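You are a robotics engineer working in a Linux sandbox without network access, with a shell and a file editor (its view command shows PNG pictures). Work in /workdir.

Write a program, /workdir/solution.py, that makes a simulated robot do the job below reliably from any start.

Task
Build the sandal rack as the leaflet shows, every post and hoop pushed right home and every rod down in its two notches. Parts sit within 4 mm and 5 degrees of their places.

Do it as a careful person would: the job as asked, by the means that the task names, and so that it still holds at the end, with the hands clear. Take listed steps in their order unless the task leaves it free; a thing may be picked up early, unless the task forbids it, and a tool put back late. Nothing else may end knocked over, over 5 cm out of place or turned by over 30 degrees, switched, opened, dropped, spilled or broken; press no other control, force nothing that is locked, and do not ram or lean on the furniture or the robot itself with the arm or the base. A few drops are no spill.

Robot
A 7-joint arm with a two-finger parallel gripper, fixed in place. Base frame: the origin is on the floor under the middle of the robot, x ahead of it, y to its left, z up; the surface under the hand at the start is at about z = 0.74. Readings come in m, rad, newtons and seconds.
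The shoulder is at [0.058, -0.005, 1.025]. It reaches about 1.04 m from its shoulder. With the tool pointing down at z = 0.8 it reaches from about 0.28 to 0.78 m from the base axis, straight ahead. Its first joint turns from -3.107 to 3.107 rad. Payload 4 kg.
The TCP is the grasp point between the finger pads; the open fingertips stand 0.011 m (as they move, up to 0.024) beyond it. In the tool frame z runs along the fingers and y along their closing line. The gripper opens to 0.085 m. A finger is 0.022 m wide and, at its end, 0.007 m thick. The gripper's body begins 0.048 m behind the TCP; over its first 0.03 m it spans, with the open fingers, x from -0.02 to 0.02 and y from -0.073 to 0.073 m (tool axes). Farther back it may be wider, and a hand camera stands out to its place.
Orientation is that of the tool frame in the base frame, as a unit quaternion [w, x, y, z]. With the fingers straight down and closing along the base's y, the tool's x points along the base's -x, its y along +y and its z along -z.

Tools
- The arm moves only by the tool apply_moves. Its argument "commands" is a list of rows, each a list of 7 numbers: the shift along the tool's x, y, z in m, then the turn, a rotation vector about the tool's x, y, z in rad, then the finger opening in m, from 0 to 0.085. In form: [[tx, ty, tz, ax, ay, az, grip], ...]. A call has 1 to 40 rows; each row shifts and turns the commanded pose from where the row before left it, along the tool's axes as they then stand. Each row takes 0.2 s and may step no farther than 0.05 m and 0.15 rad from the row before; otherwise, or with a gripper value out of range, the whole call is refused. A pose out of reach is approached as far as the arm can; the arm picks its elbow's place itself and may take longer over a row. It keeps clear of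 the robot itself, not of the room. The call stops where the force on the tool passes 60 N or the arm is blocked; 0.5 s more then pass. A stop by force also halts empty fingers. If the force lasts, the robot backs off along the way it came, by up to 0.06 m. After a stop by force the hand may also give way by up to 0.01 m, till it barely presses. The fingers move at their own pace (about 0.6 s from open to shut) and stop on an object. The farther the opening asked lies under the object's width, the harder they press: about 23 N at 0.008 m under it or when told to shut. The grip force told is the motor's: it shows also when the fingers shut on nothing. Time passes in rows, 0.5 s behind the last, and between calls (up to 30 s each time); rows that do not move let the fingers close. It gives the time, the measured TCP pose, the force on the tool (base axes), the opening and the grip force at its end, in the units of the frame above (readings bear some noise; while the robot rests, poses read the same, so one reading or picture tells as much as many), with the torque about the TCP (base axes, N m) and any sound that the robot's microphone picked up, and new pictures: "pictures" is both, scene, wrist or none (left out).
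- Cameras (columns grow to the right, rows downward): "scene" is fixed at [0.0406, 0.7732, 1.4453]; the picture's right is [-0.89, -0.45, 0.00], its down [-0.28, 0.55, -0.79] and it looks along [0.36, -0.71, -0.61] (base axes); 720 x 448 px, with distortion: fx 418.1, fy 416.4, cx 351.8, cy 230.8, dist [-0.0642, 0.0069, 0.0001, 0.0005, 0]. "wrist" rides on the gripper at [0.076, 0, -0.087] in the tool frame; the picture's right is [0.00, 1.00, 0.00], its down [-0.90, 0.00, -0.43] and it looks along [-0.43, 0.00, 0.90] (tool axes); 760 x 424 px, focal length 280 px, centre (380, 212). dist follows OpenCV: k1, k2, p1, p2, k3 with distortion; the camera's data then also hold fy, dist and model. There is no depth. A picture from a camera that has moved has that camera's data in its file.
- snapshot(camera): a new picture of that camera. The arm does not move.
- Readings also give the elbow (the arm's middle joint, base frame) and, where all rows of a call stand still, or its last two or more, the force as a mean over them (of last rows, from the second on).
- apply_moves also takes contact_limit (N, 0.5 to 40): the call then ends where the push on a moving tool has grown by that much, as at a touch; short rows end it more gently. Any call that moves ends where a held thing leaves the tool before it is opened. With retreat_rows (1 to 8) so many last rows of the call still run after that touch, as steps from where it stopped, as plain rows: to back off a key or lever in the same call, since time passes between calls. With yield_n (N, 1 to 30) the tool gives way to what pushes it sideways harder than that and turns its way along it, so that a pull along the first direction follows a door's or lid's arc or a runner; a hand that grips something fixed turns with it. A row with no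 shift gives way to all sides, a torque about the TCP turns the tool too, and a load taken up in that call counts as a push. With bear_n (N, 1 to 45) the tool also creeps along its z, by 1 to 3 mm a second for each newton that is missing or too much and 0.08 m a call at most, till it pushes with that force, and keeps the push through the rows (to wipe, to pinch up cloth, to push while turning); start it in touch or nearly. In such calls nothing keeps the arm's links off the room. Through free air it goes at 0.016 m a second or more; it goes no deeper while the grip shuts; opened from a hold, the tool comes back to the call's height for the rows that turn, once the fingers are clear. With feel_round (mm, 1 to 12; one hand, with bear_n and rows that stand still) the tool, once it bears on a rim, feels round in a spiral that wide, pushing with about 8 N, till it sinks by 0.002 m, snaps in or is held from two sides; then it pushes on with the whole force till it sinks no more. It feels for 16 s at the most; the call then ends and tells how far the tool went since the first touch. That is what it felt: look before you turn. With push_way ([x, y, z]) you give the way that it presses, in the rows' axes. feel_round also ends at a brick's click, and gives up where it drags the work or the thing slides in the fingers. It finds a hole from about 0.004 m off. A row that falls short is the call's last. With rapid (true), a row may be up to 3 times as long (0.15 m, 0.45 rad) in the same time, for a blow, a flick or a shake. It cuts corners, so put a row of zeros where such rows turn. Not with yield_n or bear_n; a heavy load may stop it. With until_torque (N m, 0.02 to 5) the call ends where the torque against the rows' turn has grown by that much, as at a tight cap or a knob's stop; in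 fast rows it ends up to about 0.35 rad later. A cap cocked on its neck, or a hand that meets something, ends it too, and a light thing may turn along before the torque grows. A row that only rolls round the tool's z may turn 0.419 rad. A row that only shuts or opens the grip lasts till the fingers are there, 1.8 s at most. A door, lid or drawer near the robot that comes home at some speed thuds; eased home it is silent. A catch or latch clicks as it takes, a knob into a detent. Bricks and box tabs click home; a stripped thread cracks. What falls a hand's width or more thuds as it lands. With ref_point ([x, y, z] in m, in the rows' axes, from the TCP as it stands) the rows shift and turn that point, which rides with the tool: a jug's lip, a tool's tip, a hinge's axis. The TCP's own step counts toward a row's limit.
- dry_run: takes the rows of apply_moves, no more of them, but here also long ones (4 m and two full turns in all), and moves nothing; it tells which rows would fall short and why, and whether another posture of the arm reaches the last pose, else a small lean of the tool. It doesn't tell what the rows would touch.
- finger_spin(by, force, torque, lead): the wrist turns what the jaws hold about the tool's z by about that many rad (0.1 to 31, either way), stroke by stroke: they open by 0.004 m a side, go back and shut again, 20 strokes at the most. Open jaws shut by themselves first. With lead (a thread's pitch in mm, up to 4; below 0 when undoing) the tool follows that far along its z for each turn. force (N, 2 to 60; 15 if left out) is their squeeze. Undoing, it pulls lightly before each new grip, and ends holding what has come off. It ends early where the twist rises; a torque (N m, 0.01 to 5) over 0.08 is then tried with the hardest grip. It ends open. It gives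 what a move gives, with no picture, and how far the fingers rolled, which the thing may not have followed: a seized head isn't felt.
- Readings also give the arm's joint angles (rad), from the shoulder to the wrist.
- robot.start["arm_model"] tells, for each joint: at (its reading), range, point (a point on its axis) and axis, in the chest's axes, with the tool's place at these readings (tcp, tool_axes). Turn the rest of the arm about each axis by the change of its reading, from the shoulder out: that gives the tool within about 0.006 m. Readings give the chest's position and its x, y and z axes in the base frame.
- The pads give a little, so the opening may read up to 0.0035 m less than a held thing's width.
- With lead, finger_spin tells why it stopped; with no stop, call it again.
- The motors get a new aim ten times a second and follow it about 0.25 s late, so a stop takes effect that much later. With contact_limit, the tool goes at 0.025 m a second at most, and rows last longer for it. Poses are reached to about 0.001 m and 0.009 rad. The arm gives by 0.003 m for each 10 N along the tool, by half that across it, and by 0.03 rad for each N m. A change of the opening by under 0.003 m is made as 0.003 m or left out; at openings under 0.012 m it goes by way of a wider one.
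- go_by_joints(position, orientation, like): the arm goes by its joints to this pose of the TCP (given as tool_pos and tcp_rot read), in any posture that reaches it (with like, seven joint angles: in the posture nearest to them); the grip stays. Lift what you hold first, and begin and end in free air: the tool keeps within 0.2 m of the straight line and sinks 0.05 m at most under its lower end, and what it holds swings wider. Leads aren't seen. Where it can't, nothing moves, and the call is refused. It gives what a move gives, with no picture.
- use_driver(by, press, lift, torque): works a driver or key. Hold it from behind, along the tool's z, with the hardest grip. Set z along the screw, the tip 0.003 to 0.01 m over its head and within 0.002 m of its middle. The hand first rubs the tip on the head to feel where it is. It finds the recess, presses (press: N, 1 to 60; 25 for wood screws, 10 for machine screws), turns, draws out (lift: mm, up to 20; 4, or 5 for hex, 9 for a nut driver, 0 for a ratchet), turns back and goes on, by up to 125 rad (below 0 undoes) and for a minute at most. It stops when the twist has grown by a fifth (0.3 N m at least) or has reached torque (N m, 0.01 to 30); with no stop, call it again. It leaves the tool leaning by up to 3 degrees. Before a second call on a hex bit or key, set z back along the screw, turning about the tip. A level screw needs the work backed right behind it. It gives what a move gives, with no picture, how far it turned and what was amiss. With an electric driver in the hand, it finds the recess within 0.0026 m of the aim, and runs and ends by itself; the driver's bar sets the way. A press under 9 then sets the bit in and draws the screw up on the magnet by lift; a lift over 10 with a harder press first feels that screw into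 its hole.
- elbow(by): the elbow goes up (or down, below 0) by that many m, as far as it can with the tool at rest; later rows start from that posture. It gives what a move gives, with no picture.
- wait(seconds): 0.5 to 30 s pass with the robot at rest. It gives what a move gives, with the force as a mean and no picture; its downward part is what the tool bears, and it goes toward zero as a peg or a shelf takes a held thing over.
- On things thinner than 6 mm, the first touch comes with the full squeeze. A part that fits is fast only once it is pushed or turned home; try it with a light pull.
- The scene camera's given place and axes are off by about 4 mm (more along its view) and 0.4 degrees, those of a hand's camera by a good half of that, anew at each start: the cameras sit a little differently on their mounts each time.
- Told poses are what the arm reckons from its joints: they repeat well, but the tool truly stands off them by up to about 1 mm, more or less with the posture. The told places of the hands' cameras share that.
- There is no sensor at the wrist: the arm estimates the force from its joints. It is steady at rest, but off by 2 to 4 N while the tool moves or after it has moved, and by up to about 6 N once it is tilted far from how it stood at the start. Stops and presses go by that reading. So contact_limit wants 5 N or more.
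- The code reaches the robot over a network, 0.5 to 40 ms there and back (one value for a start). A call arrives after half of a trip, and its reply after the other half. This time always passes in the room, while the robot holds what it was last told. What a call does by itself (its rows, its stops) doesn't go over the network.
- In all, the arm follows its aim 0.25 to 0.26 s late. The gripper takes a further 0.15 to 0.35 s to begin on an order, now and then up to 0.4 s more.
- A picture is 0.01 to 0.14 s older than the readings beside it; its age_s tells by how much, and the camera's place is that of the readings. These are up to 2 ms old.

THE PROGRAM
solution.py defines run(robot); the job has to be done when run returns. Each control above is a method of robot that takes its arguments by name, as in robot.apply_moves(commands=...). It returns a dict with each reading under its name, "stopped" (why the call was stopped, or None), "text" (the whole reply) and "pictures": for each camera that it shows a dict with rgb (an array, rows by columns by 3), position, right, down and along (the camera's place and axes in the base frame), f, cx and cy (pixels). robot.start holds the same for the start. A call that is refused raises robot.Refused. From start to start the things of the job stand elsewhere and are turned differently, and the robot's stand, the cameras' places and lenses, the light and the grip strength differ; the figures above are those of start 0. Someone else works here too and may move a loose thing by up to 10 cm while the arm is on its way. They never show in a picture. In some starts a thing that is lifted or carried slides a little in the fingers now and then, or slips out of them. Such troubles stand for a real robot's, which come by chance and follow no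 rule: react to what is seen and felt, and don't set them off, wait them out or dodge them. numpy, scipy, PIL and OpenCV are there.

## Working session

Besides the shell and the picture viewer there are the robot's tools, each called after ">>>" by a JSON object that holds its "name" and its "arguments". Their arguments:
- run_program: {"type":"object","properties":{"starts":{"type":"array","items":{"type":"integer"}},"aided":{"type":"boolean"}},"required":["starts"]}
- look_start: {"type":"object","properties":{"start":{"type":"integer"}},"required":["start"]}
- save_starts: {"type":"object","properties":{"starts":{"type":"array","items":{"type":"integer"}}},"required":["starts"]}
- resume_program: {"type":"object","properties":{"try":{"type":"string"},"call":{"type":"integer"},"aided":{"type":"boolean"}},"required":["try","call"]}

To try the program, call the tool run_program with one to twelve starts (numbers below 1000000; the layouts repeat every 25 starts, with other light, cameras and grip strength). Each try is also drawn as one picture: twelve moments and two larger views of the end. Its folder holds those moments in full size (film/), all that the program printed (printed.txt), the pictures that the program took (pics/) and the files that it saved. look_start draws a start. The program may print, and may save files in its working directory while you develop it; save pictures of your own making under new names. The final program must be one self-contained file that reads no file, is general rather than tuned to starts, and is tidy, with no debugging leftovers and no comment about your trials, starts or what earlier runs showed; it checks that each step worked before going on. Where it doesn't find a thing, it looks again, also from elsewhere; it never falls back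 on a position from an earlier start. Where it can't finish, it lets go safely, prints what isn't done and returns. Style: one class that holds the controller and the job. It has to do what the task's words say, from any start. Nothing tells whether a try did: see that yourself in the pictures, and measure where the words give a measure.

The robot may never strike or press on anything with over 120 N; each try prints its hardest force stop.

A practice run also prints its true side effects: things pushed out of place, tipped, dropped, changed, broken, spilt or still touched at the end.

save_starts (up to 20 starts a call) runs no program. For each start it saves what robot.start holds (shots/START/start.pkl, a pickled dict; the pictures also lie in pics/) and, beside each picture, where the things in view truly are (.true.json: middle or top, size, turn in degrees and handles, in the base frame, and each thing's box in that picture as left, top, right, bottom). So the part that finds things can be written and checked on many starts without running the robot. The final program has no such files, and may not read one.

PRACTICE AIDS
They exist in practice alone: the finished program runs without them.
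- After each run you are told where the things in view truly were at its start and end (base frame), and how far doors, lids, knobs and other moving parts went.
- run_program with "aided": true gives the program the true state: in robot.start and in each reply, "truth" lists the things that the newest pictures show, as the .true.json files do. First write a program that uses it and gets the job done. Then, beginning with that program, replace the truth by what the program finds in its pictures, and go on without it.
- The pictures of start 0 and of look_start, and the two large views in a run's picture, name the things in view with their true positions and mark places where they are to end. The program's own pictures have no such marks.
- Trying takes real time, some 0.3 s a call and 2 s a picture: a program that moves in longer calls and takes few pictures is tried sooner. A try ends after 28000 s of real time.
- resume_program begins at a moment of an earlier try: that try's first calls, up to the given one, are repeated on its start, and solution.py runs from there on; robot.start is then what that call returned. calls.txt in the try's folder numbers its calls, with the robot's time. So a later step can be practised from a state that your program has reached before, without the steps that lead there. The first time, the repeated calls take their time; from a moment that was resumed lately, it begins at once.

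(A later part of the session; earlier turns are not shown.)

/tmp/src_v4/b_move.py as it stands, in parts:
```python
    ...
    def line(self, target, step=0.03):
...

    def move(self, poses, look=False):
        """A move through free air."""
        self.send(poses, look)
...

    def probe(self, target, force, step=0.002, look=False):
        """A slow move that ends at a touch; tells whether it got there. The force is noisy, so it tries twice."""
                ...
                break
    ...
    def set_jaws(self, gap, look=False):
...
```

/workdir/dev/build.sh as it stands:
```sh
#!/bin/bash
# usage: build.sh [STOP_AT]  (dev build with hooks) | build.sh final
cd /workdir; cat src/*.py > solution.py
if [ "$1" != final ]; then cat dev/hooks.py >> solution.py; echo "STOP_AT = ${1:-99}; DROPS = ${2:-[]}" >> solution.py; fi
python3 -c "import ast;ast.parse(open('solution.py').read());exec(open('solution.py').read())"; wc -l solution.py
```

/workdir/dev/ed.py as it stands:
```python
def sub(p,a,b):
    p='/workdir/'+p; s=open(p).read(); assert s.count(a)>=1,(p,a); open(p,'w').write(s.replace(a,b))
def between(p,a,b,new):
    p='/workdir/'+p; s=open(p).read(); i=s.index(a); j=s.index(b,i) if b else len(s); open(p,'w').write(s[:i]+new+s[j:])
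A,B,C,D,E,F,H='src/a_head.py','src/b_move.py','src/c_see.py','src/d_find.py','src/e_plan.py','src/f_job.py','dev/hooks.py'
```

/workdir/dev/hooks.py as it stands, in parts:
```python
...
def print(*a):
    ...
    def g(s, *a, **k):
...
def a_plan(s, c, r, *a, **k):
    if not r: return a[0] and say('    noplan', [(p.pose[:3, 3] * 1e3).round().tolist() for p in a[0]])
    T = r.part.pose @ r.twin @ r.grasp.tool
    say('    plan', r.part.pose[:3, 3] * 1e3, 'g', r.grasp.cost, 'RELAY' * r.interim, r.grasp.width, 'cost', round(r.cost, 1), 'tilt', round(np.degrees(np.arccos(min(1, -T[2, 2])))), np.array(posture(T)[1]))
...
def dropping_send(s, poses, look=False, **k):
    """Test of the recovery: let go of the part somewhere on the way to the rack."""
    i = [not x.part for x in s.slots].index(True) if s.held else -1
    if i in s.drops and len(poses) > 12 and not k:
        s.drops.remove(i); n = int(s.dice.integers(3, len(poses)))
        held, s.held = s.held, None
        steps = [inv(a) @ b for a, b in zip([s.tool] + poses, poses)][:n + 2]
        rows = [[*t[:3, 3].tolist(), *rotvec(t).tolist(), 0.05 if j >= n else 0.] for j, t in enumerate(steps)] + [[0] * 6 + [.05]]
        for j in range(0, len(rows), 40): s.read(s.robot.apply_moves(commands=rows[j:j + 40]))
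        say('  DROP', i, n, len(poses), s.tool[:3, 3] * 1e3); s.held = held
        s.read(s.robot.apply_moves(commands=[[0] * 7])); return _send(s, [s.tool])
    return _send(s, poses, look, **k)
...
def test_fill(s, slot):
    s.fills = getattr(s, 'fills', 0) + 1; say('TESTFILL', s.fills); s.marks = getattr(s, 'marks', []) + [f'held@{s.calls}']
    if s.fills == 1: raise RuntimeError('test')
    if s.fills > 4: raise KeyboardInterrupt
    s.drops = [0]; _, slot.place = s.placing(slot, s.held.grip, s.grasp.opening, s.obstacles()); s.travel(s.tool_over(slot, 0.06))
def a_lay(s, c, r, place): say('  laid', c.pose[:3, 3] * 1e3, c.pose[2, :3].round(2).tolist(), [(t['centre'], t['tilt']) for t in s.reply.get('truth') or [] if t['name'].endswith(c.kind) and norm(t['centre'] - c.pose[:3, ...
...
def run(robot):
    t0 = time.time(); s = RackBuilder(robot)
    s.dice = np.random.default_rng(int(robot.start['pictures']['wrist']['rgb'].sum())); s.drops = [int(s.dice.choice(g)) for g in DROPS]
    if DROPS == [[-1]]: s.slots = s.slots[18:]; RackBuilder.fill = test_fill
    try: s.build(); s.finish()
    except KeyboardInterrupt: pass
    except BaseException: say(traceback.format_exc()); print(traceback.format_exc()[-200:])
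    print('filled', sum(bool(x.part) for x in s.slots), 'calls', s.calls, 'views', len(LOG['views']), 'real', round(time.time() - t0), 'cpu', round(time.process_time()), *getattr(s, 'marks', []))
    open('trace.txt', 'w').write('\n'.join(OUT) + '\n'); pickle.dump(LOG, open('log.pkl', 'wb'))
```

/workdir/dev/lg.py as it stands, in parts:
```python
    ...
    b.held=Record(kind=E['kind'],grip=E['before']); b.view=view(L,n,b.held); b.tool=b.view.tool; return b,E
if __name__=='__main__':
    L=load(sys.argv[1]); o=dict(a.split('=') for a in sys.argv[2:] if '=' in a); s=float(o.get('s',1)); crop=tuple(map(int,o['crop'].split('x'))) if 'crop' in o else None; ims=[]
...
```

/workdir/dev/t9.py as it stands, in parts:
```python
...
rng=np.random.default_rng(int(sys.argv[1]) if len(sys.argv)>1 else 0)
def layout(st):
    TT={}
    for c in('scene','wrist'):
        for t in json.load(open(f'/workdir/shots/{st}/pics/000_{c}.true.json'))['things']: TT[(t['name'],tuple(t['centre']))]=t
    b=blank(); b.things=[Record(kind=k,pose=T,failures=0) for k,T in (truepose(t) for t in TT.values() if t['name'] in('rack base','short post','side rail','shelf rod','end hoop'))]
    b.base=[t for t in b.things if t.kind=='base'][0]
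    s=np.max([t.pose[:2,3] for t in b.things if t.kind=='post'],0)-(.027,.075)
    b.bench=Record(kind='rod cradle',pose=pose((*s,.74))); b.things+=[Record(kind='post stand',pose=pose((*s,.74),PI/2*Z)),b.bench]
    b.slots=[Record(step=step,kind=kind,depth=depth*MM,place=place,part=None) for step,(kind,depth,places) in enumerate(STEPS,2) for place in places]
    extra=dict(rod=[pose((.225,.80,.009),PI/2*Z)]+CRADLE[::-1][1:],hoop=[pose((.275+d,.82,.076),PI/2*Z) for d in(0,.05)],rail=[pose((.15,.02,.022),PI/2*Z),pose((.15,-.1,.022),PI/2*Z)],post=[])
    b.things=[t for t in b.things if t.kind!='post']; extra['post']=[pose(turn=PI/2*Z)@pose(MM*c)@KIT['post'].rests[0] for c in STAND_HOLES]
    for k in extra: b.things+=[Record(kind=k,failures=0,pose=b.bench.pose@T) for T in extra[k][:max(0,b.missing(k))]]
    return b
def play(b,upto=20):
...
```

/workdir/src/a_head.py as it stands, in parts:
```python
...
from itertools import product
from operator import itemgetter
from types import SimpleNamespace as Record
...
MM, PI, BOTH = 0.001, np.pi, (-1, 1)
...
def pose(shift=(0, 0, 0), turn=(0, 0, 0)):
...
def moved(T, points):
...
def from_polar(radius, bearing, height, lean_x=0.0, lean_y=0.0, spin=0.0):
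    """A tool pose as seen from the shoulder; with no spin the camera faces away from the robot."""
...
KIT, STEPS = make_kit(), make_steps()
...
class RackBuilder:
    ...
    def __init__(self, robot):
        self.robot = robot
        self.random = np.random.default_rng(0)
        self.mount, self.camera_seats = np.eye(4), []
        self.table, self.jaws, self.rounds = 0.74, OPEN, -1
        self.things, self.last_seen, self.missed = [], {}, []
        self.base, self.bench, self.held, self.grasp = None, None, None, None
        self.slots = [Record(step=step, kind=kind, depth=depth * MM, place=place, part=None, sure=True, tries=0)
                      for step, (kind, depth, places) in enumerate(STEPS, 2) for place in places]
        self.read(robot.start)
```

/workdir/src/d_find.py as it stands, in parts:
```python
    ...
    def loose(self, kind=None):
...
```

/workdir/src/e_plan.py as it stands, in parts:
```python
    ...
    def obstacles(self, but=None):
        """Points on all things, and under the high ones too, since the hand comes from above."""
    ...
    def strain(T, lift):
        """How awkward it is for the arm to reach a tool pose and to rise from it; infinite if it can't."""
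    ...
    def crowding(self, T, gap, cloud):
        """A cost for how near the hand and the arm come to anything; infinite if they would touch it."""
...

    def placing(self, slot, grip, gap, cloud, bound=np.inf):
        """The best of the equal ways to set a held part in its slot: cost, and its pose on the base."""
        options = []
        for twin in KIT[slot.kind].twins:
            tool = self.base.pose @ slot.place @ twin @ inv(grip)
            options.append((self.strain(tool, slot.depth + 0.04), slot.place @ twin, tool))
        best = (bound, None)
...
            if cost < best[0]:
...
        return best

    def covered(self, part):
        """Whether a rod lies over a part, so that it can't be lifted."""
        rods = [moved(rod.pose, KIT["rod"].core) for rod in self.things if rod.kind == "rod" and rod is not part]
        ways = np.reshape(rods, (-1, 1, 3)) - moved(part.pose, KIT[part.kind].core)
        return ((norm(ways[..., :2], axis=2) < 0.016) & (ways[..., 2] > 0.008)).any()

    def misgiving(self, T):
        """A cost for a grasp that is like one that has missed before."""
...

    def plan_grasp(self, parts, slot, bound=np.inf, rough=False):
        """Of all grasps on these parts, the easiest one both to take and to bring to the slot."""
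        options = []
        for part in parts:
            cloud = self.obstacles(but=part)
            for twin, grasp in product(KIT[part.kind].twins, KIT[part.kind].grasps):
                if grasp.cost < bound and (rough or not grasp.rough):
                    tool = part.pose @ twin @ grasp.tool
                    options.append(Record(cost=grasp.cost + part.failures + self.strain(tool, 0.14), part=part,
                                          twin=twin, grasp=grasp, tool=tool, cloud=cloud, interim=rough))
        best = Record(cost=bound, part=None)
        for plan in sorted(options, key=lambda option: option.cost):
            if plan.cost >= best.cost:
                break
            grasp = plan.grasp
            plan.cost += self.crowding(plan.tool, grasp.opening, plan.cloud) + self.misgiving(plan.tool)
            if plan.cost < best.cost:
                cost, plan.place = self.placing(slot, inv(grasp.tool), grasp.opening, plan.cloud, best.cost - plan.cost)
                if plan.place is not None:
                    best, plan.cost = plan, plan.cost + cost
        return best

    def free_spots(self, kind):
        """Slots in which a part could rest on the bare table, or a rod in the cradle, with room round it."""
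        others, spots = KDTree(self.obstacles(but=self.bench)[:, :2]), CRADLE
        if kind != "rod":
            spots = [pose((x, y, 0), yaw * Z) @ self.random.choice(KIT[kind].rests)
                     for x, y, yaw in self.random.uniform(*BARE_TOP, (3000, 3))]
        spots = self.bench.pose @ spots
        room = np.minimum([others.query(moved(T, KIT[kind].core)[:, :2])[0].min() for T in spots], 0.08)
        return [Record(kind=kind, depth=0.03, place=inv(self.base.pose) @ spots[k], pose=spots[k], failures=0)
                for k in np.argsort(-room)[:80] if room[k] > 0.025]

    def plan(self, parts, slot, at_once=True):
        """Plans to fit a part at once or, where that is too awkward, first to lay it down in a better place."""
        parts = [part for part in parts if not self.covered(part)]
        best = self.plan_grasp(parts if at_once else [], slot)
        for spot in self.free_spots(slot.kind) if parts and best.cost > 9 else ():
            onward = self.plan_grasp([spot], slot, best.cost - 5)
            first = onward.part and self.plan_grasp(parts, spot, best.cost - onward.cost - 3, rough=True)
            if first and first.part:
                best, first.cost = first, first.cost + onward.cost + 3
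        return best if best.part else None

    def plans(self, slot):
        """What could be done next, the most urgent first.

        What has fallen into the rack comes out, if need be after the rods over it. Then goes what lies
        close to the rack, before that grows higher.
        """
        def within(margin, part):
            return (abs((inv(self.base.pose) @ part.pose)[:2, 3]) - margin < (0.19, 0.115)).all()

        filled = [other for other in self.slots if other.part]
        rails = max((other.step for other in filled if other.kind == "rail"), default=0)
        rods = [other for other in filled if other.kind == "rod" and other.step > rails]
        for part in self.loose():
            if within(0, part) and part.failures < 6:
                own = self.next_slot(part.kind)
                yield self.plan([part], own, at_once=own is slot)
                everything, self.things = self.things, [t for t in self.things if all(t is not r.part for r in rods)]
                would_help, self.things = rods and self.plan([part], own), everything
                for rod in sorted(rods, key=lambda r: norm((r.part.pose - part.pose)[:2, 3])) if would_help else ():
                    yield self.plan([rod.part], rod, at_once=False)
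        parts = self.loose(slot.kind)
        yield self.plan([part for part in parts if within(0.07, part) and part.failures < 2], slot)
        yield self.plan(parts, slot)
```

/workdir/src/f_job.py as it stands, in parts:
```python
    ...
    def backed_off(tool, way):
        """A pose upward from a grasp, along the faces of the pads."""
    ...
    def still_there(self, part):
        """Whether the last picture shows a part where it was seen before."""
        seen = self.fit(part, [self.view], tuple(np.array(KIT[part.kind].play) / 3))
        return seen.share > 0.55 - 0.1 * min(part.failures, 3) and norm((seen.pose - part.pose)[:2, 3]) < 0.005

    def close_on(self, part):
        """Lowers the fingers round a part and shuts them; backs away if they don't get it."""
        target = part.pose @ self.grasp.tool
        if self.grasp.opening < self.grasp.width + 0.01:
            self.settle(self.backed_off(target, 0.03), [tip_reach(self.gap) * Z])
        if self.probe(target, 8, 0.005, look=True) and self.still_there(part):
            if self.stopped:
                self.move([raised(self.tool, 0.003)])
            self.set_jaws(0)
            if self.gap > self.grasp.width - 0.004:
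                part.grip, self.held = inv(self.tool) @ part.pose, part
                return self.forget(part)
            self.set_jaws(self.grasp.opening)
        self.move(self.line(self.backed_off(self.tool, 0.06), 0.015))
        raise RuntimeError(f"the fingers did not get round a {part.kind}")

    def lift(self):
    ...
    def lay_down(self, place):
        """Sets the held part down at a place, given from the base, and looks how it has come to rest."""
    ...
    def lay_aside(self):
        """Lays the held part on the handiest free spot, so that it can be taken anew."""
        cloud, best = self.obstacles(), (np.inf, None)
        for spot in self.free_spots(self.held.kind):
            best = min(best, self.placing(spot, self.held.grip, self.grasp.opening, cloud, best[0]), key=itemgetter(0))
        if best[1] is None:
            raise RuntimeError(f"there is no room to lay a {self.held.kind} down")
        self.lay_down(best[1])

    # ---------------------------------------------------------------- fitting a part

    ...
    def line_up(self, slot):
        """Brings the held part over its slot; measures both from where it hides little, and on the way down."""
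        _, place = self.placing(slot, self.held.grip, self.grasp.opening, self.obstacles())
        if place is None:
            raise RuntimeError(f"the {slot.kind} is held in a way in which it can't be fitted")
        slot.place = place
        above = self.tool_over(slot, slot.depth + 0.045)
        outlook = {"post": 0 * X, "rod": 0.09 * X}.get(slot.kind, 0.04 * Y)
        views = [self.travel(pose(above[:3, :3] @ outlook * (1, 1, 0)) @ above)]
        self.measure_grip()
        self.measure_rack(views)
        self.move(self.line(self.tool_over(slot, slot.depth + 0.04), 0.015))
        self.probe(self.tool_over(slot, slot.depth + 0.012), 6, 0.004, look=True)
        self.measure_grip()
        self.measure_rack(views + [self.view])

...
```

```bash
cd /workdir/dev; grep -A16 "RELAY" ../runs/020_start13/trace.txt | cut -c1-130 | head -18; python3 lg.py 020_start13 v66 g67 g68 v69 s=1 c=2
```

```text
    plan [ 507.3 -381.5  749.5] g 3.6 RELAY 0.016 cost 17.5 tilt 35 [-0.3  1.5 -0.5]
    probe 105 10 left [-0.2  0.2  0.4] z 839.5 F [0.1, -1.8, 1.0]  gap 0.036
    fit 82 hoop [66] [0.4, -0.4, -0.6, -2.4, 9.3, 1.0] 0.76 190
    fit 83 hoop [60, 66, 66] [0.1, -0.2, -0.9, -6.0, 13.6, 3.0] 0.8 1241
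    probe 106 8 left [ 0.1 -0.3 -0.6] z 767.7 F [-0.1, -1.2, 1.3]  gap 0.036
    fit 84 hoop [67] [-0.6, -0.2, 0.1, -0.2, -0.6, -0.3] 0.64 81
    probe 108 30 left [-0.6  0.4  0.7] z 808.1 F [0.4, -2.1, -0.5]  gap 0.016
    fit 85 hoop [68] [0.0, -0.4, 0.7, 7.7, -0.0, 0.0] 0.72 141
    probe 110 10 left [0.4 0.9 0.3] z 862.3 F [1.2, 0.6, 0.3]  gap 0.016
    probe 111 6 left [0.2 0.8 1. ] z 823.0 F [0.6, 0.5, 0.5]  gap 0.016
    settle 5 [[-0.8, 0.4, 0.3], [-0.8, 0.4, 0.8]]
    probe 117 5 left [ 0.4 -0.3  7.7] z 785.6 F [1.3, 2.2, 2.1] stop gap 0.016
    fit 86 hoop [72, 73, 74] [1.1, -6.4, 1.2, 11.3, 3.8, 18.3] 0.09 -805
  laid [ 548.4 -587.1  810.4] [-0.0, 0.01, 1.0] []
SLOT 0 hoop call 123 view 75 t 468.6
    plan [ 548.4 -587.1  810.4] g 1  0.016 cost 2.3 tilt 19 [-0.2  1.  -0.9]
    probe 126 10 left [ 0.2  0.  -0.1] z 880.3 F [1.3, -1.5, 1.6]  gap 0.0364
--Traceback (most recent call last):
  File "/workdir/dev/lg.py", line 22, in <module>
    if a[0]=='g': b,E=gstate(L,int(a[1:])); im=draw(b,[(b.held,E['after'])],b.view,s,held=True,crop=crop)
                      ~~~~~~^^^^^^^^^^^^^^
  File "/workdir/dev/lg.py", line 12, in gstate
    E=[e for e in L['events'] if e['view']==n][0]; b=blank(); b.mount=E['mount']; b.things=[Record(kind=k,pose=T) for k,T in E['things']]
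      ~~~~~~~~~~~~~~~~~~~~~~~~~~~~~~~~~~~~~~~~^^^
IndexError: list index out of range
```

View /workdir/pics/a.png

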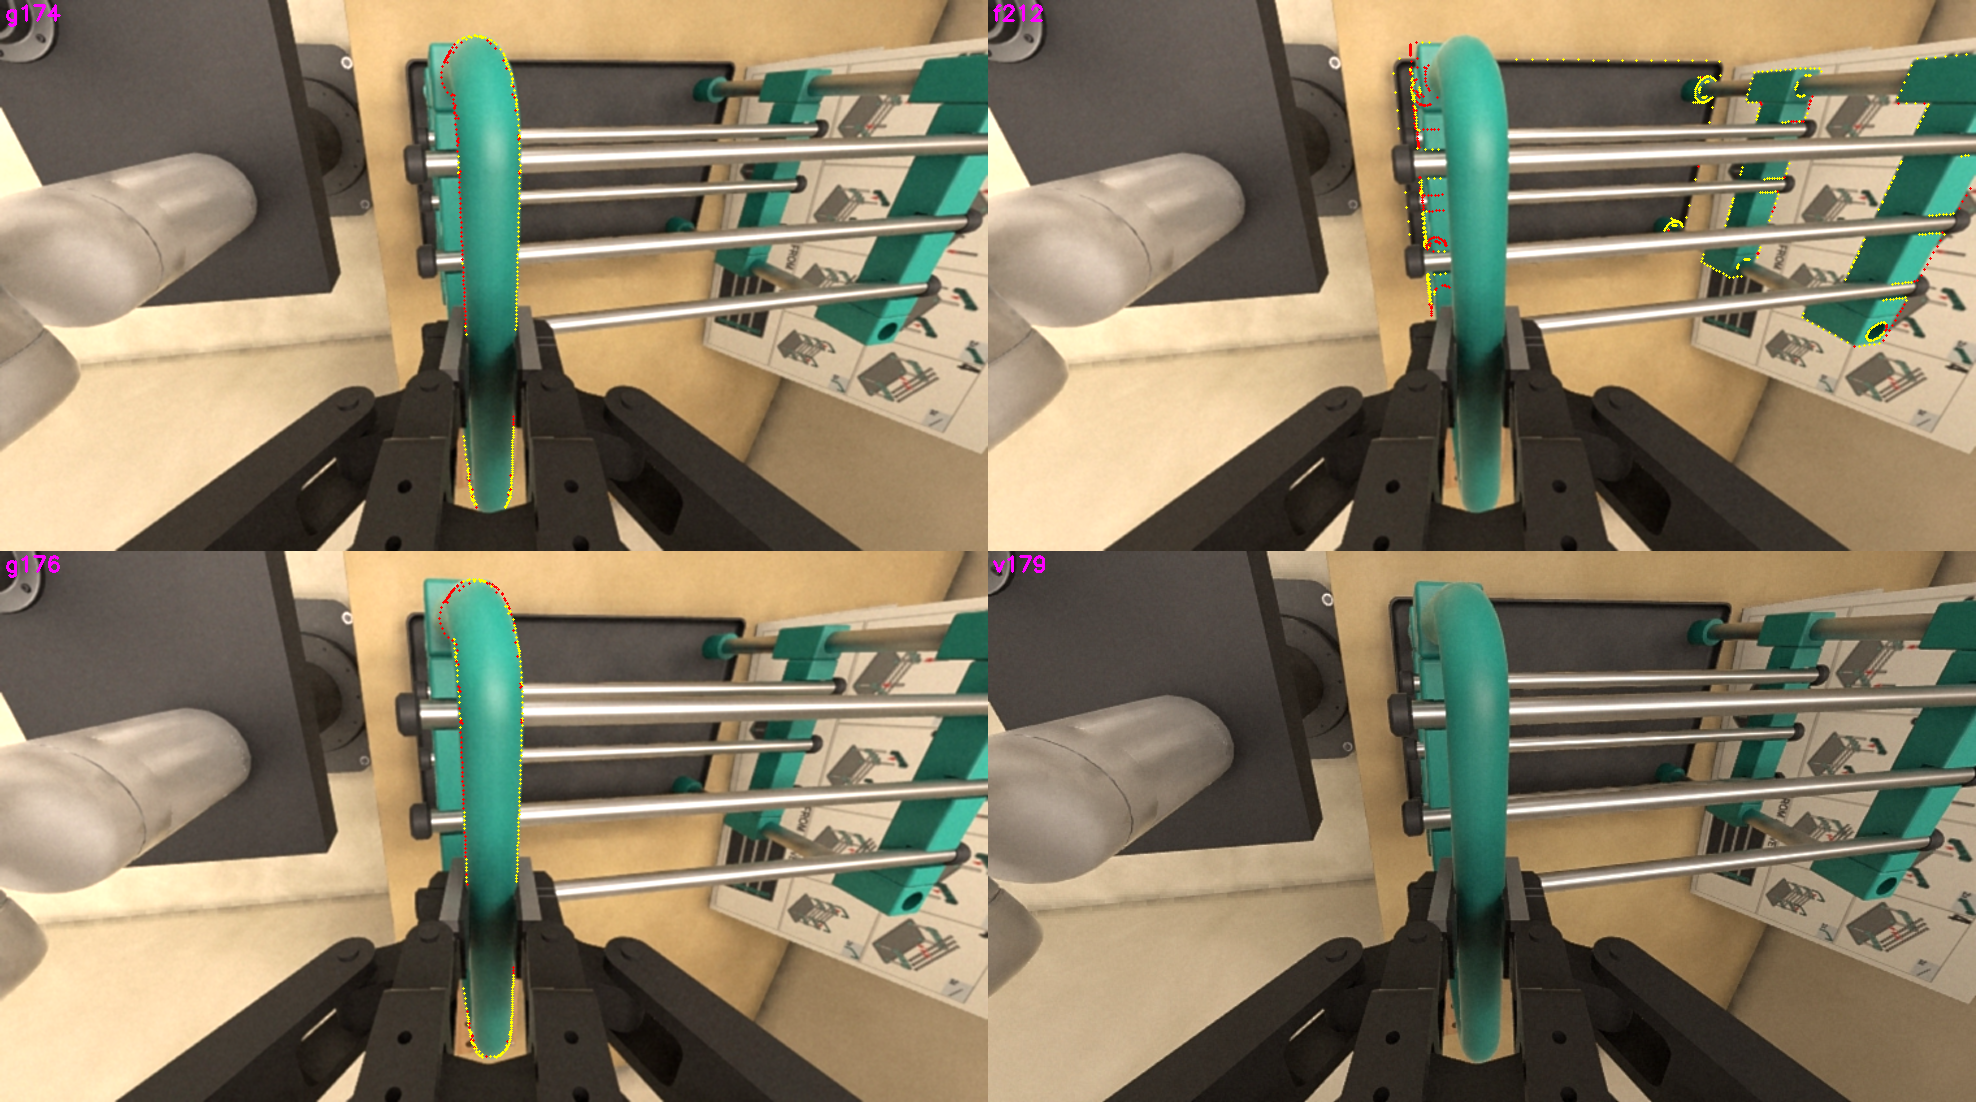

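```bash
cd /workdir/dev; sed -i "s|^if __name__=='__main__':|if __name__=='__main__':\n    import os; os.system('rm -f /workdir/pics/a.png')|" lg.py; python3 lg.py 020_start13 v67 g68 g69 v70 s=0.9 c=2
```

```text
(no output)
```

View /workdir/pics/a.png

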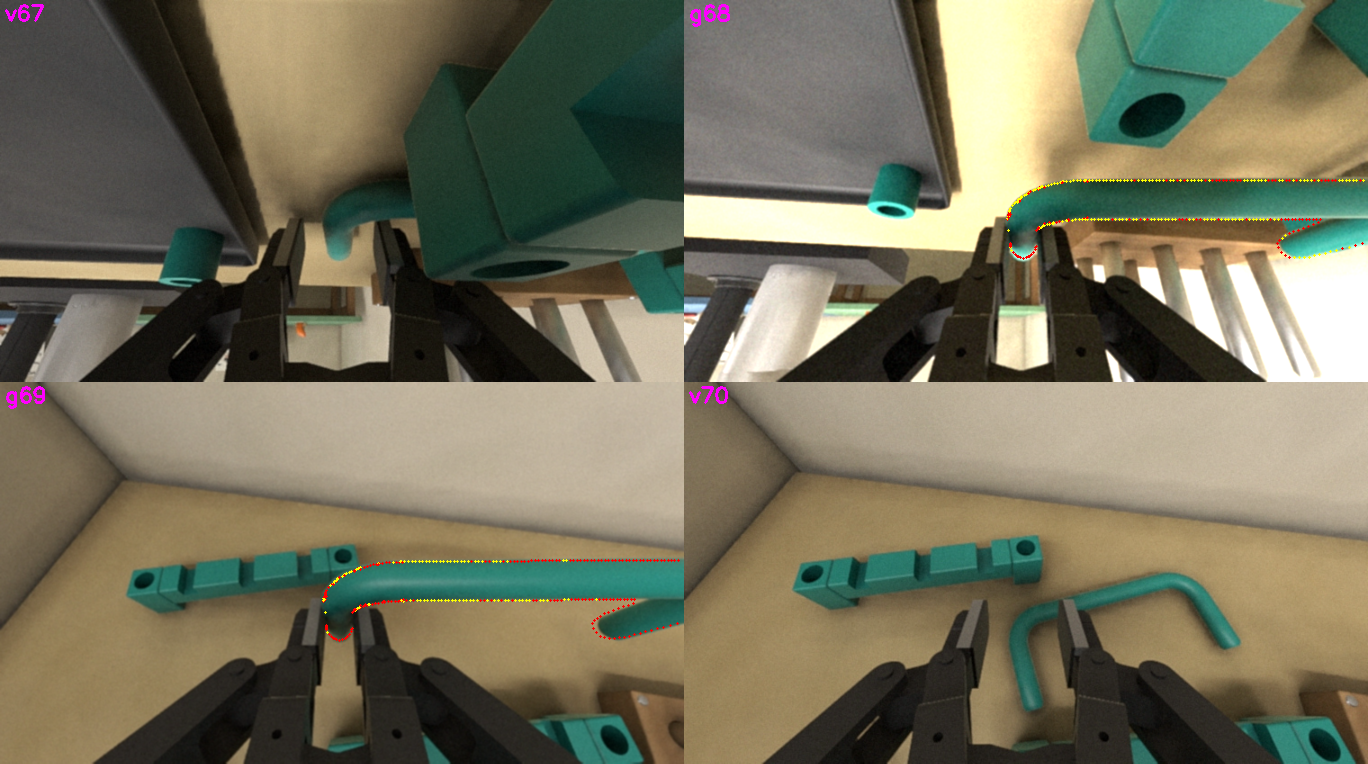

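```bash
cd /workdir/dev; grep -B7 "did not get round" ../runs/020_start20/trace.txt | cut -c1-130; cat > tt.py <<'E'
from ed import *
between(E,'    def plan(self, parts','    def plans(self','''    def plan(self, parts, slot, at_once=True, twice=True):
        """Plans to fit a part at once or, where that is too awkward, first to lay it down in a better way.

        A part that has fallen over may have to be laid down twice: to turn it, and to stand it up.
        """
        parts = [part for part in parts if not self.covered(part)]
        best = self.plan_grasp(parts if at_once else [], slot)
        spots = self.free_spots(slot.kind) if parts and best.cost > 9 else ()
        for spot in spots:
            onward = self.plan_grasp([spot], slot, best.cost - 5)
            first = onward.part and self.plan_grasp(parts, spot, best.cost - onward.cost - 3, rough=True)
            if first and first.part:
                best, first.cost = first, first.cost + onward.cost + 3
        for spot in spots[:25] if twice else ():
            first = self.plan_grasp(parts, spot, best.cost - 18, rough=True)
            onward = first.part and self.plan([spot], slot, twice=False)
            if onward and onward.cost < 18:
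                return first
        return best if best.part else None

''')
sub(F,'''        self.set_jaws(self.grasp.opening)
        self.move(self.line(self.backed_off(self.tool, 0.06), 0.015), look=True)''','''        self.set_jaws(self.grasp.opening)
        if self.grasp.rough:
            self.probe(self.tool @ pose(-0.03 * Z), 8, 0.005)
        self.move(self.line(self.backed_off(self.tool, 0.06), 0.015), look=True)''')
sub(H,"if i in s.drops and","if i >= 0 and i in s.drops and")
sub(H,"    if not r: return a[0] and","    if k.get('twice') is False: return\n    if not r: return a[0] and")
sub(H,"s.slots = s.slots[18:];","s.slots = s.slots[18:] * 3;")
E
python3 tt.py && ./build.sh 99 "[[-1]]"; cat > t31.py <<'E'
"""random fallen parts on the table with the rack built so far: is there a plan?"""
from t9 import *
kind,upto=sys.argv[2],int(sys.argv[3])
for st in (2,7,13,20,11):
    b=layout(st); play(b,upto); slot=b.slots[upto]; part=b.loose(kind)[0]; out=[]
    for k in range(7):
        others=KDTree(b.obstacles(but=part)[:,:2])
        while 1:
            T=pose((*from_polar(rng.uniform(.28,.8),rng.uniform(-1.1,1),0)[:2,3],.739),rng.uniform(-PI,PI)*Z)@KIT[kind].rests[-1]
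            if T[0,3]>.27 and others.query(moved(T,KIT[kind].core)[:,:2])[0].min()>.012: break
        part.pose=T; t=time.time(); p=b.plan([part],slot)
        out.append((f'{p.cost:.0f}'+('L' if (p.place[2,2 if kind!="post" else 0])**2<.5 else '') if p else f'NONE{T[:2,3]}')+f'({time.time()-t:.0f}s)')
    print(st,*out,flush=True)
E
timeout 570 python3 t31.py 0 hoop 19
```

```text
SLOT 0 hoop call 145 view 99 t 594.0
    plan [ 614.4 -245.4  748.1] g 4.6 RELAY 0.016 cost 18.2 tilt 36 [0.3 1.6 0.5]
    probe 147 10 left [-0.3  0.7 -0.3] z 839.2 F [0.8, -1.9, 0.2]  gap 0.0363
    fit 132 hoop [99] [-0.0, 0.8, 0.0, 1.0, 0.6, -1.1] 0.73 117
    fit 133 hoop [98, 99, 99] [-0.1, 0.2, 0.2, 1.3, 3.3, -0.8] 0.77 1644
    probe 148 8 left [ 0.4 -0.  -0.6] z 769.4 F [0.3, -2.8, 0.7]  gap 0.0363
    fit 134 hoop [100] [0.0, 0.0, 0.0, -0.0, -0.0, -0.0] 0.0 0
PRINT Setback: the fingers did not get round a hoop.
1420 solution.py
2 8L(14s) 13(2s) 11L(10s) NONE[ 0.66 -0.43](3s) 6L(6s) 5L(6s) 9L(6s)
7 4L(13s) 13(5s) 20(2s) 13(3s) 15(3s) 15(3s) 5L(11s)
13 17(3s) 3L(9s) NONE[ 0.66 -0.43](7s) 15L(19s) 15(2s) 4L(16s) 12(3s)
20 6L(14s) 5L(6s) 13(2s) 14(2s) 4L(10s) 4L(8s) 7L(14s)
11 13(4s) 13(3s) 14(2s) 4L(8s) 7L(11s) NONE[ 0.58 -0.02](14s) 13(3s)
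```

```bash
cd /workdir/dev; cat > tt.py <<'E'
from ed import *
sub(F,'''        """Whether the last picture shows a part where it was seen before."""''','''        """Whether the last picture agrees with where a part was seen before."""''')
sub(F,'''        return seen.share > 0.55 - 0.1 * min(part.failures, 3) and norm((seen.pose - part.pose)[:2, 3]) < 0.005''','''        gone = seen.share < 0.55 - 0.1 * min(part.failures, 3) and seen.evidence < -10
        return not gone and norm((seen.pose - part.pose)[:2, 3]) < 0.005''')
E
python3 tt.py; cat > t32.py <<'E'
from t9 import *
b=layout(2); play(b,19); slot=b.slots[19]; part=b.loose('hoop')[0]
print([(t.kind,t.pose[:3,3]) for t in b.things if t.kind not in('post','rod','rail')])
for yaw in range(0,360,30):
    part.pose=pose((.66,-.43,.739),np.radians(yaw)*Z)@KIT['hoop'].rests[-1]; cloud=b.obstacles(but=part)
    c=[(b.strain(part.pose@t@g.tool,.14),b.crowding(part.pose@t@g.tool,g.opening,cloud)) for t in KIT['hoop'].twins for g in KIT['hoop'].grasps]; c=np.isfinite(c)
    t=time.time(); p=b.plan([part],slot); print(yaw,c.sum(0),c.all(1).sum(),p and round(p.cost,1),round(time.time()-t))
E
python3 t32.py
```

```text
[('base', array([ 0.49, -0.09,  0.74])), ('post stand', array([ 0.41, -0.47,  0.74])), ('rod cradle', array([ 0.41, -0.47,  0.74])), ('hoop', array([0.73, 0.35, 0.82])), ('hoop', array([0.44, 0.07, 1.06]))]
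0 [54 28] 20 7.8 5
30 [50 28] 14 None 45
60 [44 22] 2 14.3 3
90 [56 30] 10 13.4 3
120 [50 22] 14 12.9 3
150 [56 20] 14 12.6 3
180 [56 24] 20 9.1 9
210 [53 26] 16 None 7
240 [40 24] 6 None 5
270 [58 40] 18 None 30
300 [54 29] 18 None 29
330 [54 28] 14 None 32
```

```bash
cd /workdir/dev; cat > tt.py <<'E'
from ed import *
between(E,'    def placing(self','    def covered(self','''    def placing(self, slots, grip, gap, cloud, bound=np.inf):
        """The best of all ways to set a held part in one of the slots: cost, and its pose on the base."""
        best = (bound, None)
        for slot in slots:
            options = []
            for twin in KIT[slot.kind].twins if slot.cost < best[0] else ():
                tool = self.base.pose @ slot.place @ twin @ inv(grip)
                options.append((slot.cost + self.strain(tool, slot.depth + 0.04), slot.place @ twin, tool))
            for cost, place, tool in sorted(options, key=itemgetter(0)):
                if cost < best[0]:
                    best = min(best, (cost + self.crowding(tool, gap, cloud), place), key=itemgetter(0))
        return best

''')
between(E,'    def plan_grasp(self','    def free_spots(self','''    def plan_grasp(self, parts, slots, bound, interim):
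        """Of all grasps on these parts, the easiest one both to take and to bring to one of the slots."""
        options = []
        for part in parts:
            cloud = self.obstacles(but=part)
            for twin, grasp in product(KIT[part.kind].twins, KIT[part.kind].grasps):
                if interim or not grasp.rough:
                    tool = part.pose @ twin @ grasp.tool
                    options.append(Record(cost=grasp.cost + part.failures + self.strain(tool, 0.14), part=part,
                                          twin=twin, grasp=grasp, tool=tool, cloud=cloud, interim=interim))
        best, least = Record(cost=bound, part=None), min(slot.cost for slot in slots) + 2 * interim
        for plan in sorted(options, key=attrgetter("cost")):
            if plan.cost + least >= best.cost:
                break
            grip, gap = inv(plan.grasp.tool), plan.grasp.opening
            plan.cost += self.crowding(plan.tool, gap, plan.cloud) + self.misgiving(plan.tool)
            if plan.cost + least < best.cost:
                cost, plan.place = self.placing(slots, grip, gap, plan.cloud, best.cost - plan.cost)
                if plan.place is not None:
                    best, plan.cost = plan, plan.cost + cost
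        return best

''')
between(E,'    def plan(self, parts','    def plans(self','''    def plan(self, parts, slot, at_once=True):
        """Plans to fit a part at once or, where that is too awkward, first to lay it down in a better way.

        A part that has fallen over may have to be laid down twice: to turn it, and to stand it up.
        """
        parts, goals = [part for part in parts if not self.covered(part)], [slot]
        best = self.plan_grasp(parts if at_once else [], goals, np.inf, False)
        for again, bearable in enumerate((9, 22)):
            spots = self.free_spots(slot.kind) if parts and best.cost > bearable else []
            if not spots:
                break
            for spot in spots:
                spot.cost = 3 + self.plan_grasp([spot], goals, best.cost, again).cost
            goals = sorted(spots, key=attrgetter("cost"))
            best = min(best, self.plan_grasp(parts, goals, best.cost, True), key=attrgetter("cost"))
        return best if best.part else None

''')
sub(A,'import itemgetter','import attrgetter, itemgetter')
sub(A,'place=place, part=None, sure=True, tries=0)','place=place, cost=0, part=None, sure=True, tries=0)')
between(F,'        cloud, best = self.obstacles(), (np.inf','    # ---------------------------------------------------------------- fitting','''        self.lay_down(self.place_among(self.free_spots(self.held.kind)))

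    def place_among(self, slots):
        _, place = self.placing(slots, self.held.grip, self.grasp.opening, self.obstacles())
        if place is None:
            raise RuntimeError(f"a {self.held.kind} can't be set down the way it is held")
        return place

''')
between(F,'        _, place = self.placing(slot, self.held','        above = ','''        slot.place = self.place_among([slot])
''')
sub(E,'pose=spots[k], failures=0)','pose=spots[k], cost=0, failures=0)')
sub(H,"_, slot.place = s.placing(slot, s.held.grip, s.grasp.opening, s.obstacles())","slot.place = s.place_among([slot])")
sub('dev/t9.py','place=place,part=None','place=place,cost=0,part=None')
E
python3 tt.py; (python3 t32.py > /tmp/a.txt &) ; timeout 400 python3 t31.py 0 post 12; cat /tmp/a.txt
```

```text
2 23L(20s) 12(2s) 12(2s) 12(4s) 12(2s) 15(2s) 12(4s)
7 11(4s) NONE[ 0.83 -0.1 ](50s) 11(3s) 11(2s) 13(2s) NONE[ 0.76 -0.07](61s) 17L(54s)
13 11(3s) 11(2s) 17L(27s) 12(3s) 12(3s) NONE[ 0.78 -0.34](35s) 11(2s)
[('base', array([ 0.49, -0.09,  0.74])), ('post stand', array([ 0.41, -0.47,  0.74])), ('rod cradle', array([ 0.41, -0.47,  0.74])), ('hoop', array([0.73, 0.35, 0.82])), ('hoop', array([0.44, 0.07, 1.06]))]
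0 [54 28] 20 21.6 6
30 [50 28] 14 23.1 6
60 [44 22] 2 13.8 1
90 [56 30] 10 13.1 1
120 [50 22] 14 13.2 1
150 [56 20] 14 13.1 1
180 [56 24] 20 None 4
210 [53 26] 16 19.5 5
240 [40 24] 6 None 6
270 [58 40] 18 24.4 7
300 [54 29] 18 22.7 6
330 [54 28] 14 21.4 6
```

```bash
cd /workdir/dev; cat > t32.py <<'E'
from t9 import *
for st in (2,7,11):
    b=layout(st); play(b,19); slot=b.slots[19]; part=b.loose('hoop')[0]
    part.pose=pose((.66,-.43,.739),np.radians(180)*Z)@KIT['hoop'].rests[-1]; goals=[slot]
    for again in (0,1):
        spots=b.free_spots('hoop')
        for s in spots: s.cost=3+b.plan_grasp([s],goals,np.inf,again).cost
        goals=sorted(spots,key=lambda s:s.cost)
        print(st,again,[(round(s.cost),*(s.pose[:2,3]*100).round().astype(int).tolist()) for s in goals if (s.pose[2,2]<.5)==again and s.cost<99], len(spots),np.ptp([s.pose[:2,3] for s in spots],0))
E
python3 t32.py
```

```text
2 0 [(3, 65, 2), (4, 52, -55), (4, 54, -56), (4, 61, -51), (5, 56, -55), (5, 53, -58), (5, 59, -53), (5, 53, -57), (5, 54, -59), (5, 59, -54), (5, 53, -56), (5, 62, -54), (5, 61, -55), (5, 61, -53), (5, 59, -58), (5, 57, -56), (5, 55, -58), (5, 54, -57), (5, 64, -52), (5, 62, -52), (5, 63, -57), (5, 63, -51), (5, 64, -57), (5, 58, -58), (5, 64, -58), (6, 58, -58), (6, 58, -57), (6, 59, -57), (6, 66, -53), (6, 64, -58), (6, 62, -56), (7, 65, -59), (7, 66, -58), (7, 65, -57)] 80 [0.14 0.62]
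2 1 [(17, 66, -57), (17, 66, -57), (17, 63, -55), (17, 54, -56), (17, 58, -58), (17, 65, -56), (18, 61, -57), (18, 52, -57), (18, 64, -54), (18, 58, -58), (18, 63, -55), (18, 65, -58), (18, 62, -55), (18, 55, -57), (18, 65, -54), (18, 61, -52), (18, 58, -59), (18, 63, -52), (19, 60, -57), (19, 62, -58), (19, 53, -58), (19, 65, -59), (21, 66, -55), (21, 64, -53), (21, 61, -53), (22, 61, -53), (23, 60, -52), (25, 63, -51)] 80 [0.15 0.63]
7 0 [(4, 56, -23), (4, 58, -23), (4, 50, -24), (4, 58, -22), (4, 48, -23), (4, 57, -24), (4, 51, -23), (4, 38, -21), (4, 52, -23), (4, 44, -18), (4, 37, -23), (4, 38, -18), (4, 54, -25), (4, 46, -17), (4, 41, -21), (4, 34, -22), (4, 54, -25), (4, 46, -21), (4, 46, -27), (4, 55, -25), (4, 57, -25), (4, 58, -19), (4, 59, -19), (4, 56, -23), (4, 44, -22), (4, 51, -19), (4, 52, -19), (4, 49, -42), (4, 43, -23), (4, 59, -25), (4, 58, -22), (4, 55, -20), (4, 60, -24), (4, 36, -20), (4, 49, -33), (4, 56, -28), (4, 59, -25), (4, 59, -22), (4, 59, -23), (4, 56, -24), (4, 54, -24), (4, 51, -28), (4, 54, -26), (4, 53, -29), (4, 50, -50), (4, 51, -50), (4, 53, -52), (4, 52, -54), (4, 55, -54)] 80 [0.27 0.37]
7 1 [(15, 59, -29), (15, 55, -24), (15, 60, -26), (15, 50, -24), (15, 55, -26), (16, 53, -27), (16, 53, -27), (16, 59, -53), (17, 57, -28), (17, 46, -22)] 80 [0.27 0.36]
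11 0 [(3, 51, -49), (3, 51, -54), (4, 47, -55), (4, 49, -59), (4, 48, -61), (4, 54, -58), (4, 54, -59), (4, 54, -57), (4, 48, -67), (5, 53, -59), (5, 45, -65), (5, 52, -65), (5, 56, -62), (5, 55, -65), (5, 49, -68), (5, 53, -60), (5, 50, -63), (5, 49, -64), (5, 50, -68), (6, 49, -65), (6, 55, -65), (6, 53, -65), (6, 54, -64), (6, 53, -65), (7, 56, -69)] 80 [0.11 0.19]
11 1 [(16, 55, -60), (16, 53, -64), (17, 53, -68), (17, 54, -66), (17, 54, -69), (17, 47, -61), (17, 51, -66), (18, 46, -68), (18, 48, -64), (18, 49, -67), (18, 53, -61), (18, 48, -69), (19, 53, -60), (21, 50, -65), (22, 53, -58), (24, 54, -64)] 80 [0.11 0.17]
```

```bash
cd /workdir/dev; cat > tt.py <<'E'
from ed import *
between(E,'        return [Record(kind=kind, depth=0.03','    def plan(self','''        return [Record(kind=kind, pose=spots[k], place=inv(self.base.pose) @ spots[k], depth=0.03, failures=0,
                       cost=5.4 - 30 * room[k]) for k in np.argsort(-room.clip(0, 0.045))[:100] if room[k] > 0.025]

''')
sub(E,'spot.cost = 3 + self','spot.cost += self')
E
python3 tt.py; (timeout 500 python3 t31.py 1 hoop 19 > /tmp/a.txt &) ; timeout 560 python3 t9.py 1 | sed 's/RELAY rod[^]]*]]//' | cut -c1-150; cat /tmp/a.txt
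```

```text
0 12s RELAY rail[g4.0 12.4 r0.91 tilt40 ->[ 0.59 -0.51]] 
1 13s RELAY rail[g4.0 10.9 r0.89 tilt40 ->[ 0.51 -0.43]] 
2 12s RELAY rail[g3.2 9.7 r0.87 tilt32 ->[ 0.57 -0.44]] 
3 10s 
4 11s 
5 12s RELAY rail[g4.0 11.0 r0.89 tilt40 ->[ 0.44 -0.25]] 
6 12s rail[g2.8 10.2 tilt48] 
7 12s RELAY rail[g4.0 11.2 r0.90 tilt40 ->[ 0.48 -0.26]] 
8 12s RELAY rail[g4.0 11.8 r0.90 tilt40 ->[ 0.53 -0.49]] 
9 12s RELAY rail[g4.0 10.0 r0.87 tilt30 ->[ 0.5  -0.49]] 
10 10s 
11 12s rail[g12.8 19.0 tilt48] 
12 12s RELAY rail[g3.3 13.6 r0.98 tilt50 ->[ 0.54 -0.43]] 
13 12s RELAY rail[g6.6 17.1 r0.98 tilt52 ->[ 0.53 -0.41]] 
14 10s 
15 12s RELAY rail[g3.2 9.4 r0.86 tilt32 ->[ 0.56 -0.43]] 
16 8s RELAY rail[g3.4 10.5 r0.91 tilt38 ->[ 0.58 -0.44]]
17 11s rail[g2.6 6.6 tilt36] 
18 10s 
19 12s RELAY rail[g5.6 14.5 r0.98 tilt46 ->[ 0.53 -0.5 ]] 
20 11s rail[g0.8 8.5 tilt48] 
21 11s rail[g0.8 8.0 tilt48] 
22 11s 
23 8s RELAY rail[g6.6 18.1 r1.02 tilt52 ->[ 0.53 -0.29]]
24 11s 
2 26L(7s) 24L(7s) 22L(8s) 14(1s) 15(2s) 14(1s) 19(1s)
7 17(1s) 15(1s) 19L(9s) 19L(10s) NONE[0.77 0.16](11s) 19L(10s) 19L(11s)
13 13(1s) 13(1s) 19L(7s) 25L(8s) 13(2s) 20L(7s) 19L(9s)
20 20L(9s) 12(1s) 12(1s) 19L(10s) 20L(8s) 19L(10s) 12(1s)
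11 13(1s) 13(1s) 21L(7s) 31L(7s) 21L(7s) 21L(6s) 14(1s)
```

```bash
cd /workdir/dev; ./build.sh 99 "[[-1]]"
```

```text
1417 solution.py
```

>>> {"name": "run_program", "arguments": {"starts": [2,13,22], "aided": true}}

```text
start 2: the program ran to its end; ended at 747 s after 189 calls; force stops 0; side effects: sr hoop0 is still touched; picture: runs/021_start2/film.png
truly, at the start (base frame, m): rack base middle [0.489, -0.085, 0.755], turned -72.0 degrees; short post middle [0.383, -0.395, 0.806], turned -90.0 degrees; short post middle [0.383, -0.445, 0.806], turned -90.0 degrees; short post middle [0.383, -0.495, 0.806], turned -90.0 degrees; short post middle [0.383, -0.545, 0.806], turned -90.0 degrees; side rail middle [0.659, -0.416, 0.762], turned -94.0 degrees; side rail middle [0.704, -0.177, 0.762], turned -180.0 degrees; shelf rod middle [0.32, 0.359, 0.749], turned -92.0 degrees; shelf rod middle [0.413, 0.34, 0.758], turned -90.0 degrees; shelf rod middle [0.458, 0.34, 0.758], turned -90.0 degrees; short post middle [0.437, -0.395, 0.806], turned -90.0 degrees; short post middle [0.437, -0.445, 0.806], turned -90.0 degrees; short post middle [0.437, -0.495, 0.806], turned -90.0 degrees; short post middle [0.437, -0.545, 0.806], turned -90.0 degrees; side rail middle [0.597, -0.495, 0.762], turned -82.0 degrees; side rail middle [0.572, -0.603, 0.762], turned 100.0 degrees
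truly, at the end (base frame, m): rack base middle [0.489, -0.085, 0.755], turned -72.0 degrees; short post middle [0.383, -0.395, 0.806], turned -90.0 degrees; short post middle [0.383, -0.445, 0.806], turned -90.0 degrees; short post middle [0.383, -0.495, 0.806], turned -90.0 degrees; short post middle [0.383, -0.545, 0.806], turned -90.0 degrees; side rail middle [0.659, -0.416, 0.762], turned -94.0 degrees; side rail middle [0.704, -0.177, 0.762], turned -180.0 degrees; shelf rod middle [0.32, 0.359, 0.749], turned -92.0 degrees; shelf rod middle [0.413, 0.34, 0.758], turned -90.0 degrees; shelf rod middle [0.458, 0.34, 0.758], turned -90.0 degrees; short post middle [0.437, -0.395, 0.806], turned -90.0 degrees; short post middle [0.437, -0.445, 0.806], turned -90.0 degrees; short post middle [0.437, -0.495, 0.806], turned -90.0 degrees; short post middle [0.437, -0.545, 0.806], turned -90.0 degrees; side rail middle [0.597, -0.495, 0.762], turned -82.0 degrees; side rail middle [0.572, -0.603, 0.762], turned 100.0 degrees
Setback: test.
Setback: a hoop slipped out of the fingers.
Setback: a hoop slipped out of the fingers.
Setback: no hoop lies where it can be taken.
filled 0 calls 189 views 120 real 681 cpu 246 held@21 held@47 held@70 held@147 held@189

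start 13: the program ran to its end; ended at 439 s after 104 calls; force stops 0; side effects: sr hoop0 is still touched; picture: runs/021_start13/film.png
truly, at the start (base frame, m): rack base middle [0.502, -0.068, 0.755], turned -87.0 degrees; short post middle [0.333, -0.395, 0.806], turned -90.0 degrees; short post middle [0.333, -0.445, 0.806], turned -90.0 degrees; short post middle [0.333, -0.495, 0.806], turned -90.0 degrees; short post middle [0.333, -0.545, 0.806], turned -90.0 degrees; side rail middle [0.62, -0.322, 0.762], turned -87.0 degrees; side rail middle [0.643, -0.422, 0.762], turned -103.0 degrees; shelf rod middle [0.278, 0.319, 0.749], turned -86.0 degrees; shelf rod middle [0.363, 0.34, 0.758], turned -90.0 degrees; shelf rod middle [0.408, 0.34, 0.758], turned -90.0 degrees; short post middle [0.387, -0.395, 0.806], turned -90.0 degrees; short post middle [0.387, -0.445, 0.806], turned -90.0 degrees; short post middle [0.387, -0.495, 0.806], turned -90.0 degrees; short post middle [0.387, -0.545, 0.806], turned -90.0 degrees; side rail middle [0.722, -0.616, 0.762], turned 108.0 degrees; side rail middle [0.53, -0.513, 0.762], turned -76.0 degrees
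truly, at the end (base frame, m): rack base middle [0.502, -0.068, 0.755], turned -87.0 degrees; short post middle [0.333, -0.395, 0.806], turned -90.0 degrees; short post middle [0.333, -0.445, 0.806], turned -90.0 degrees; short post middle [0.333, -0.495, 0.806], turned -90.0 degrees; short post middle [0.333, -0.545, 0.806], turned -90.0 degrees; side rail middle [0.62, -0.322, 0.762], turned -87.0 degrees; side rail middle [0.643, -0.422, 0.762], turned -103.0 degrees; shelf rod middle [0.278, 0.319, 0.749], turned -86.0 degrees; shelf rod middle [0.363, 0.34, 0.758], turned -90.0 degrees; shelf rod middle [0.408, 0.34, 0.758], turned -90.0 degrees; short post middle [0.387, -0.395, 0.806], turned -90.0 degrees; short post middle [0.387, -0.445, 0.806], turned -90.0 degrees; short post middle [0.387, -0.495, 0.806], turned -90.0 degrees; short post middle [0.387, -0.545, 0.806], turned -90.0 degrees; side rail middle [0.722, -0.616, 0.762], turned 108.0 degrees; side rail middle [0.53, -0.513, 0.762], turned -76.0 degrees
Setback: test.
Setback: a hoop slipped out of the fingers.
Setback: a hoop slipped out of the fingers.
filled 0 calls 104 views 73 real 428 cpu 151 held@19 held@44 held@66 held@84 held@104

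start 22: the program ran to its end; ended at 494 s after 111 calls; force stops 0; side effects: sr hoop1 is still touched; picture: runs/021_start22/film.png
truly, at the start (base frame, m): rack base middle [0.489, -0.086, 0.755], turned -84.0 degrees; short post middle [0.283, -0.395, 0.806], turned -90.0 degrees; short post middle [0.283, -0.445, 0.806], turned -90.0 degrees; short post middle [0.283, -0.495, 0.806], turned -90.0 degrees; short post middle [0.283, -0.545, 0.806], turned -90.0 degrees; side rail middle [0.483, -0.345, 0.762], turned -76.0 degrees; side rail middle [0.636, -0.413, 0.762], turned -90.0 degrees; shelf rod middle [0.233, 0.302, 0.749], turned -92.0 degrees; shelf rod middle [0.314, 0.34, 0.758], turned -90.0 degrees; shelf rod middle [0.359, 0.34, 0.758], turned -90.0 degrees; short post middle [0.337, -0.395, 0.806], turned -90.0 degrees; short post middle [0.337, -0.445, 0.806], turned -90.0 degrees; short post middle [0.337, -0.495, 0.806], turned -90.0 degrees; short post middle [0.337, -0.545, 0.806], turned -90.0 degrees; side rail middle [0.499, -0.477, 0.762], turned -85.0 degrees; side rail middle [0.611, -0.617, 0.762], turned 14.0 degrees
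truly, at the end (base frame, m): rack base middle [0.49, -0.086, 0.755], turned -84.0 degrees; short post middle [0.283, -0.395, 0.806], turned -90.0 degrees; short post middle [0.283, -0.445, 0.806], turned -90.0 degrees; short post middle [0.283, -0.495, 0.806], turned -90.0 degrees; short post middle [0.283, -0.545, 0.806], turned -90.0 degrees; shelf rod middle [0.233, 0.302, 0.749], turned -92.0 degrees; shelf rod middle [0.314, 0.34, 0.758], turned -90.0 degrees; shelf rod middle [0.359, 0.34, 0.758], turned -90.0 degrees; short post middle [0.337, -0.395, 0.806], turned -90.0 degrees; short post middle [0.337, -0.445, 0.806], turned -90.0 degrees; short post middle [0.337, -0.495, 0.806], turned -90.0 degrees; short post middle [0.337, -0.545, 0.806], turned -90.0 degrees; side rail middle [0.499, -0.477, 0.762], turned -85.0 degrees; side rail middle [0.611, -0.617, 0.762], turned 14.0 degrees; shelf rod middle [0.404, 0.34, 0.758], turned -90.0 degrees; shelf rod middle [0.446, 0.34, 0.758], turned -90.0 degrees
Setback: test.
Setback: a hoop slipped out of the fingers.
Setback: a hoop slipped out of the fingers.
filled 0 calls 111 views 79 real 502 cpu 204 held@19 held@45 held@67 held@88 held@111
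```

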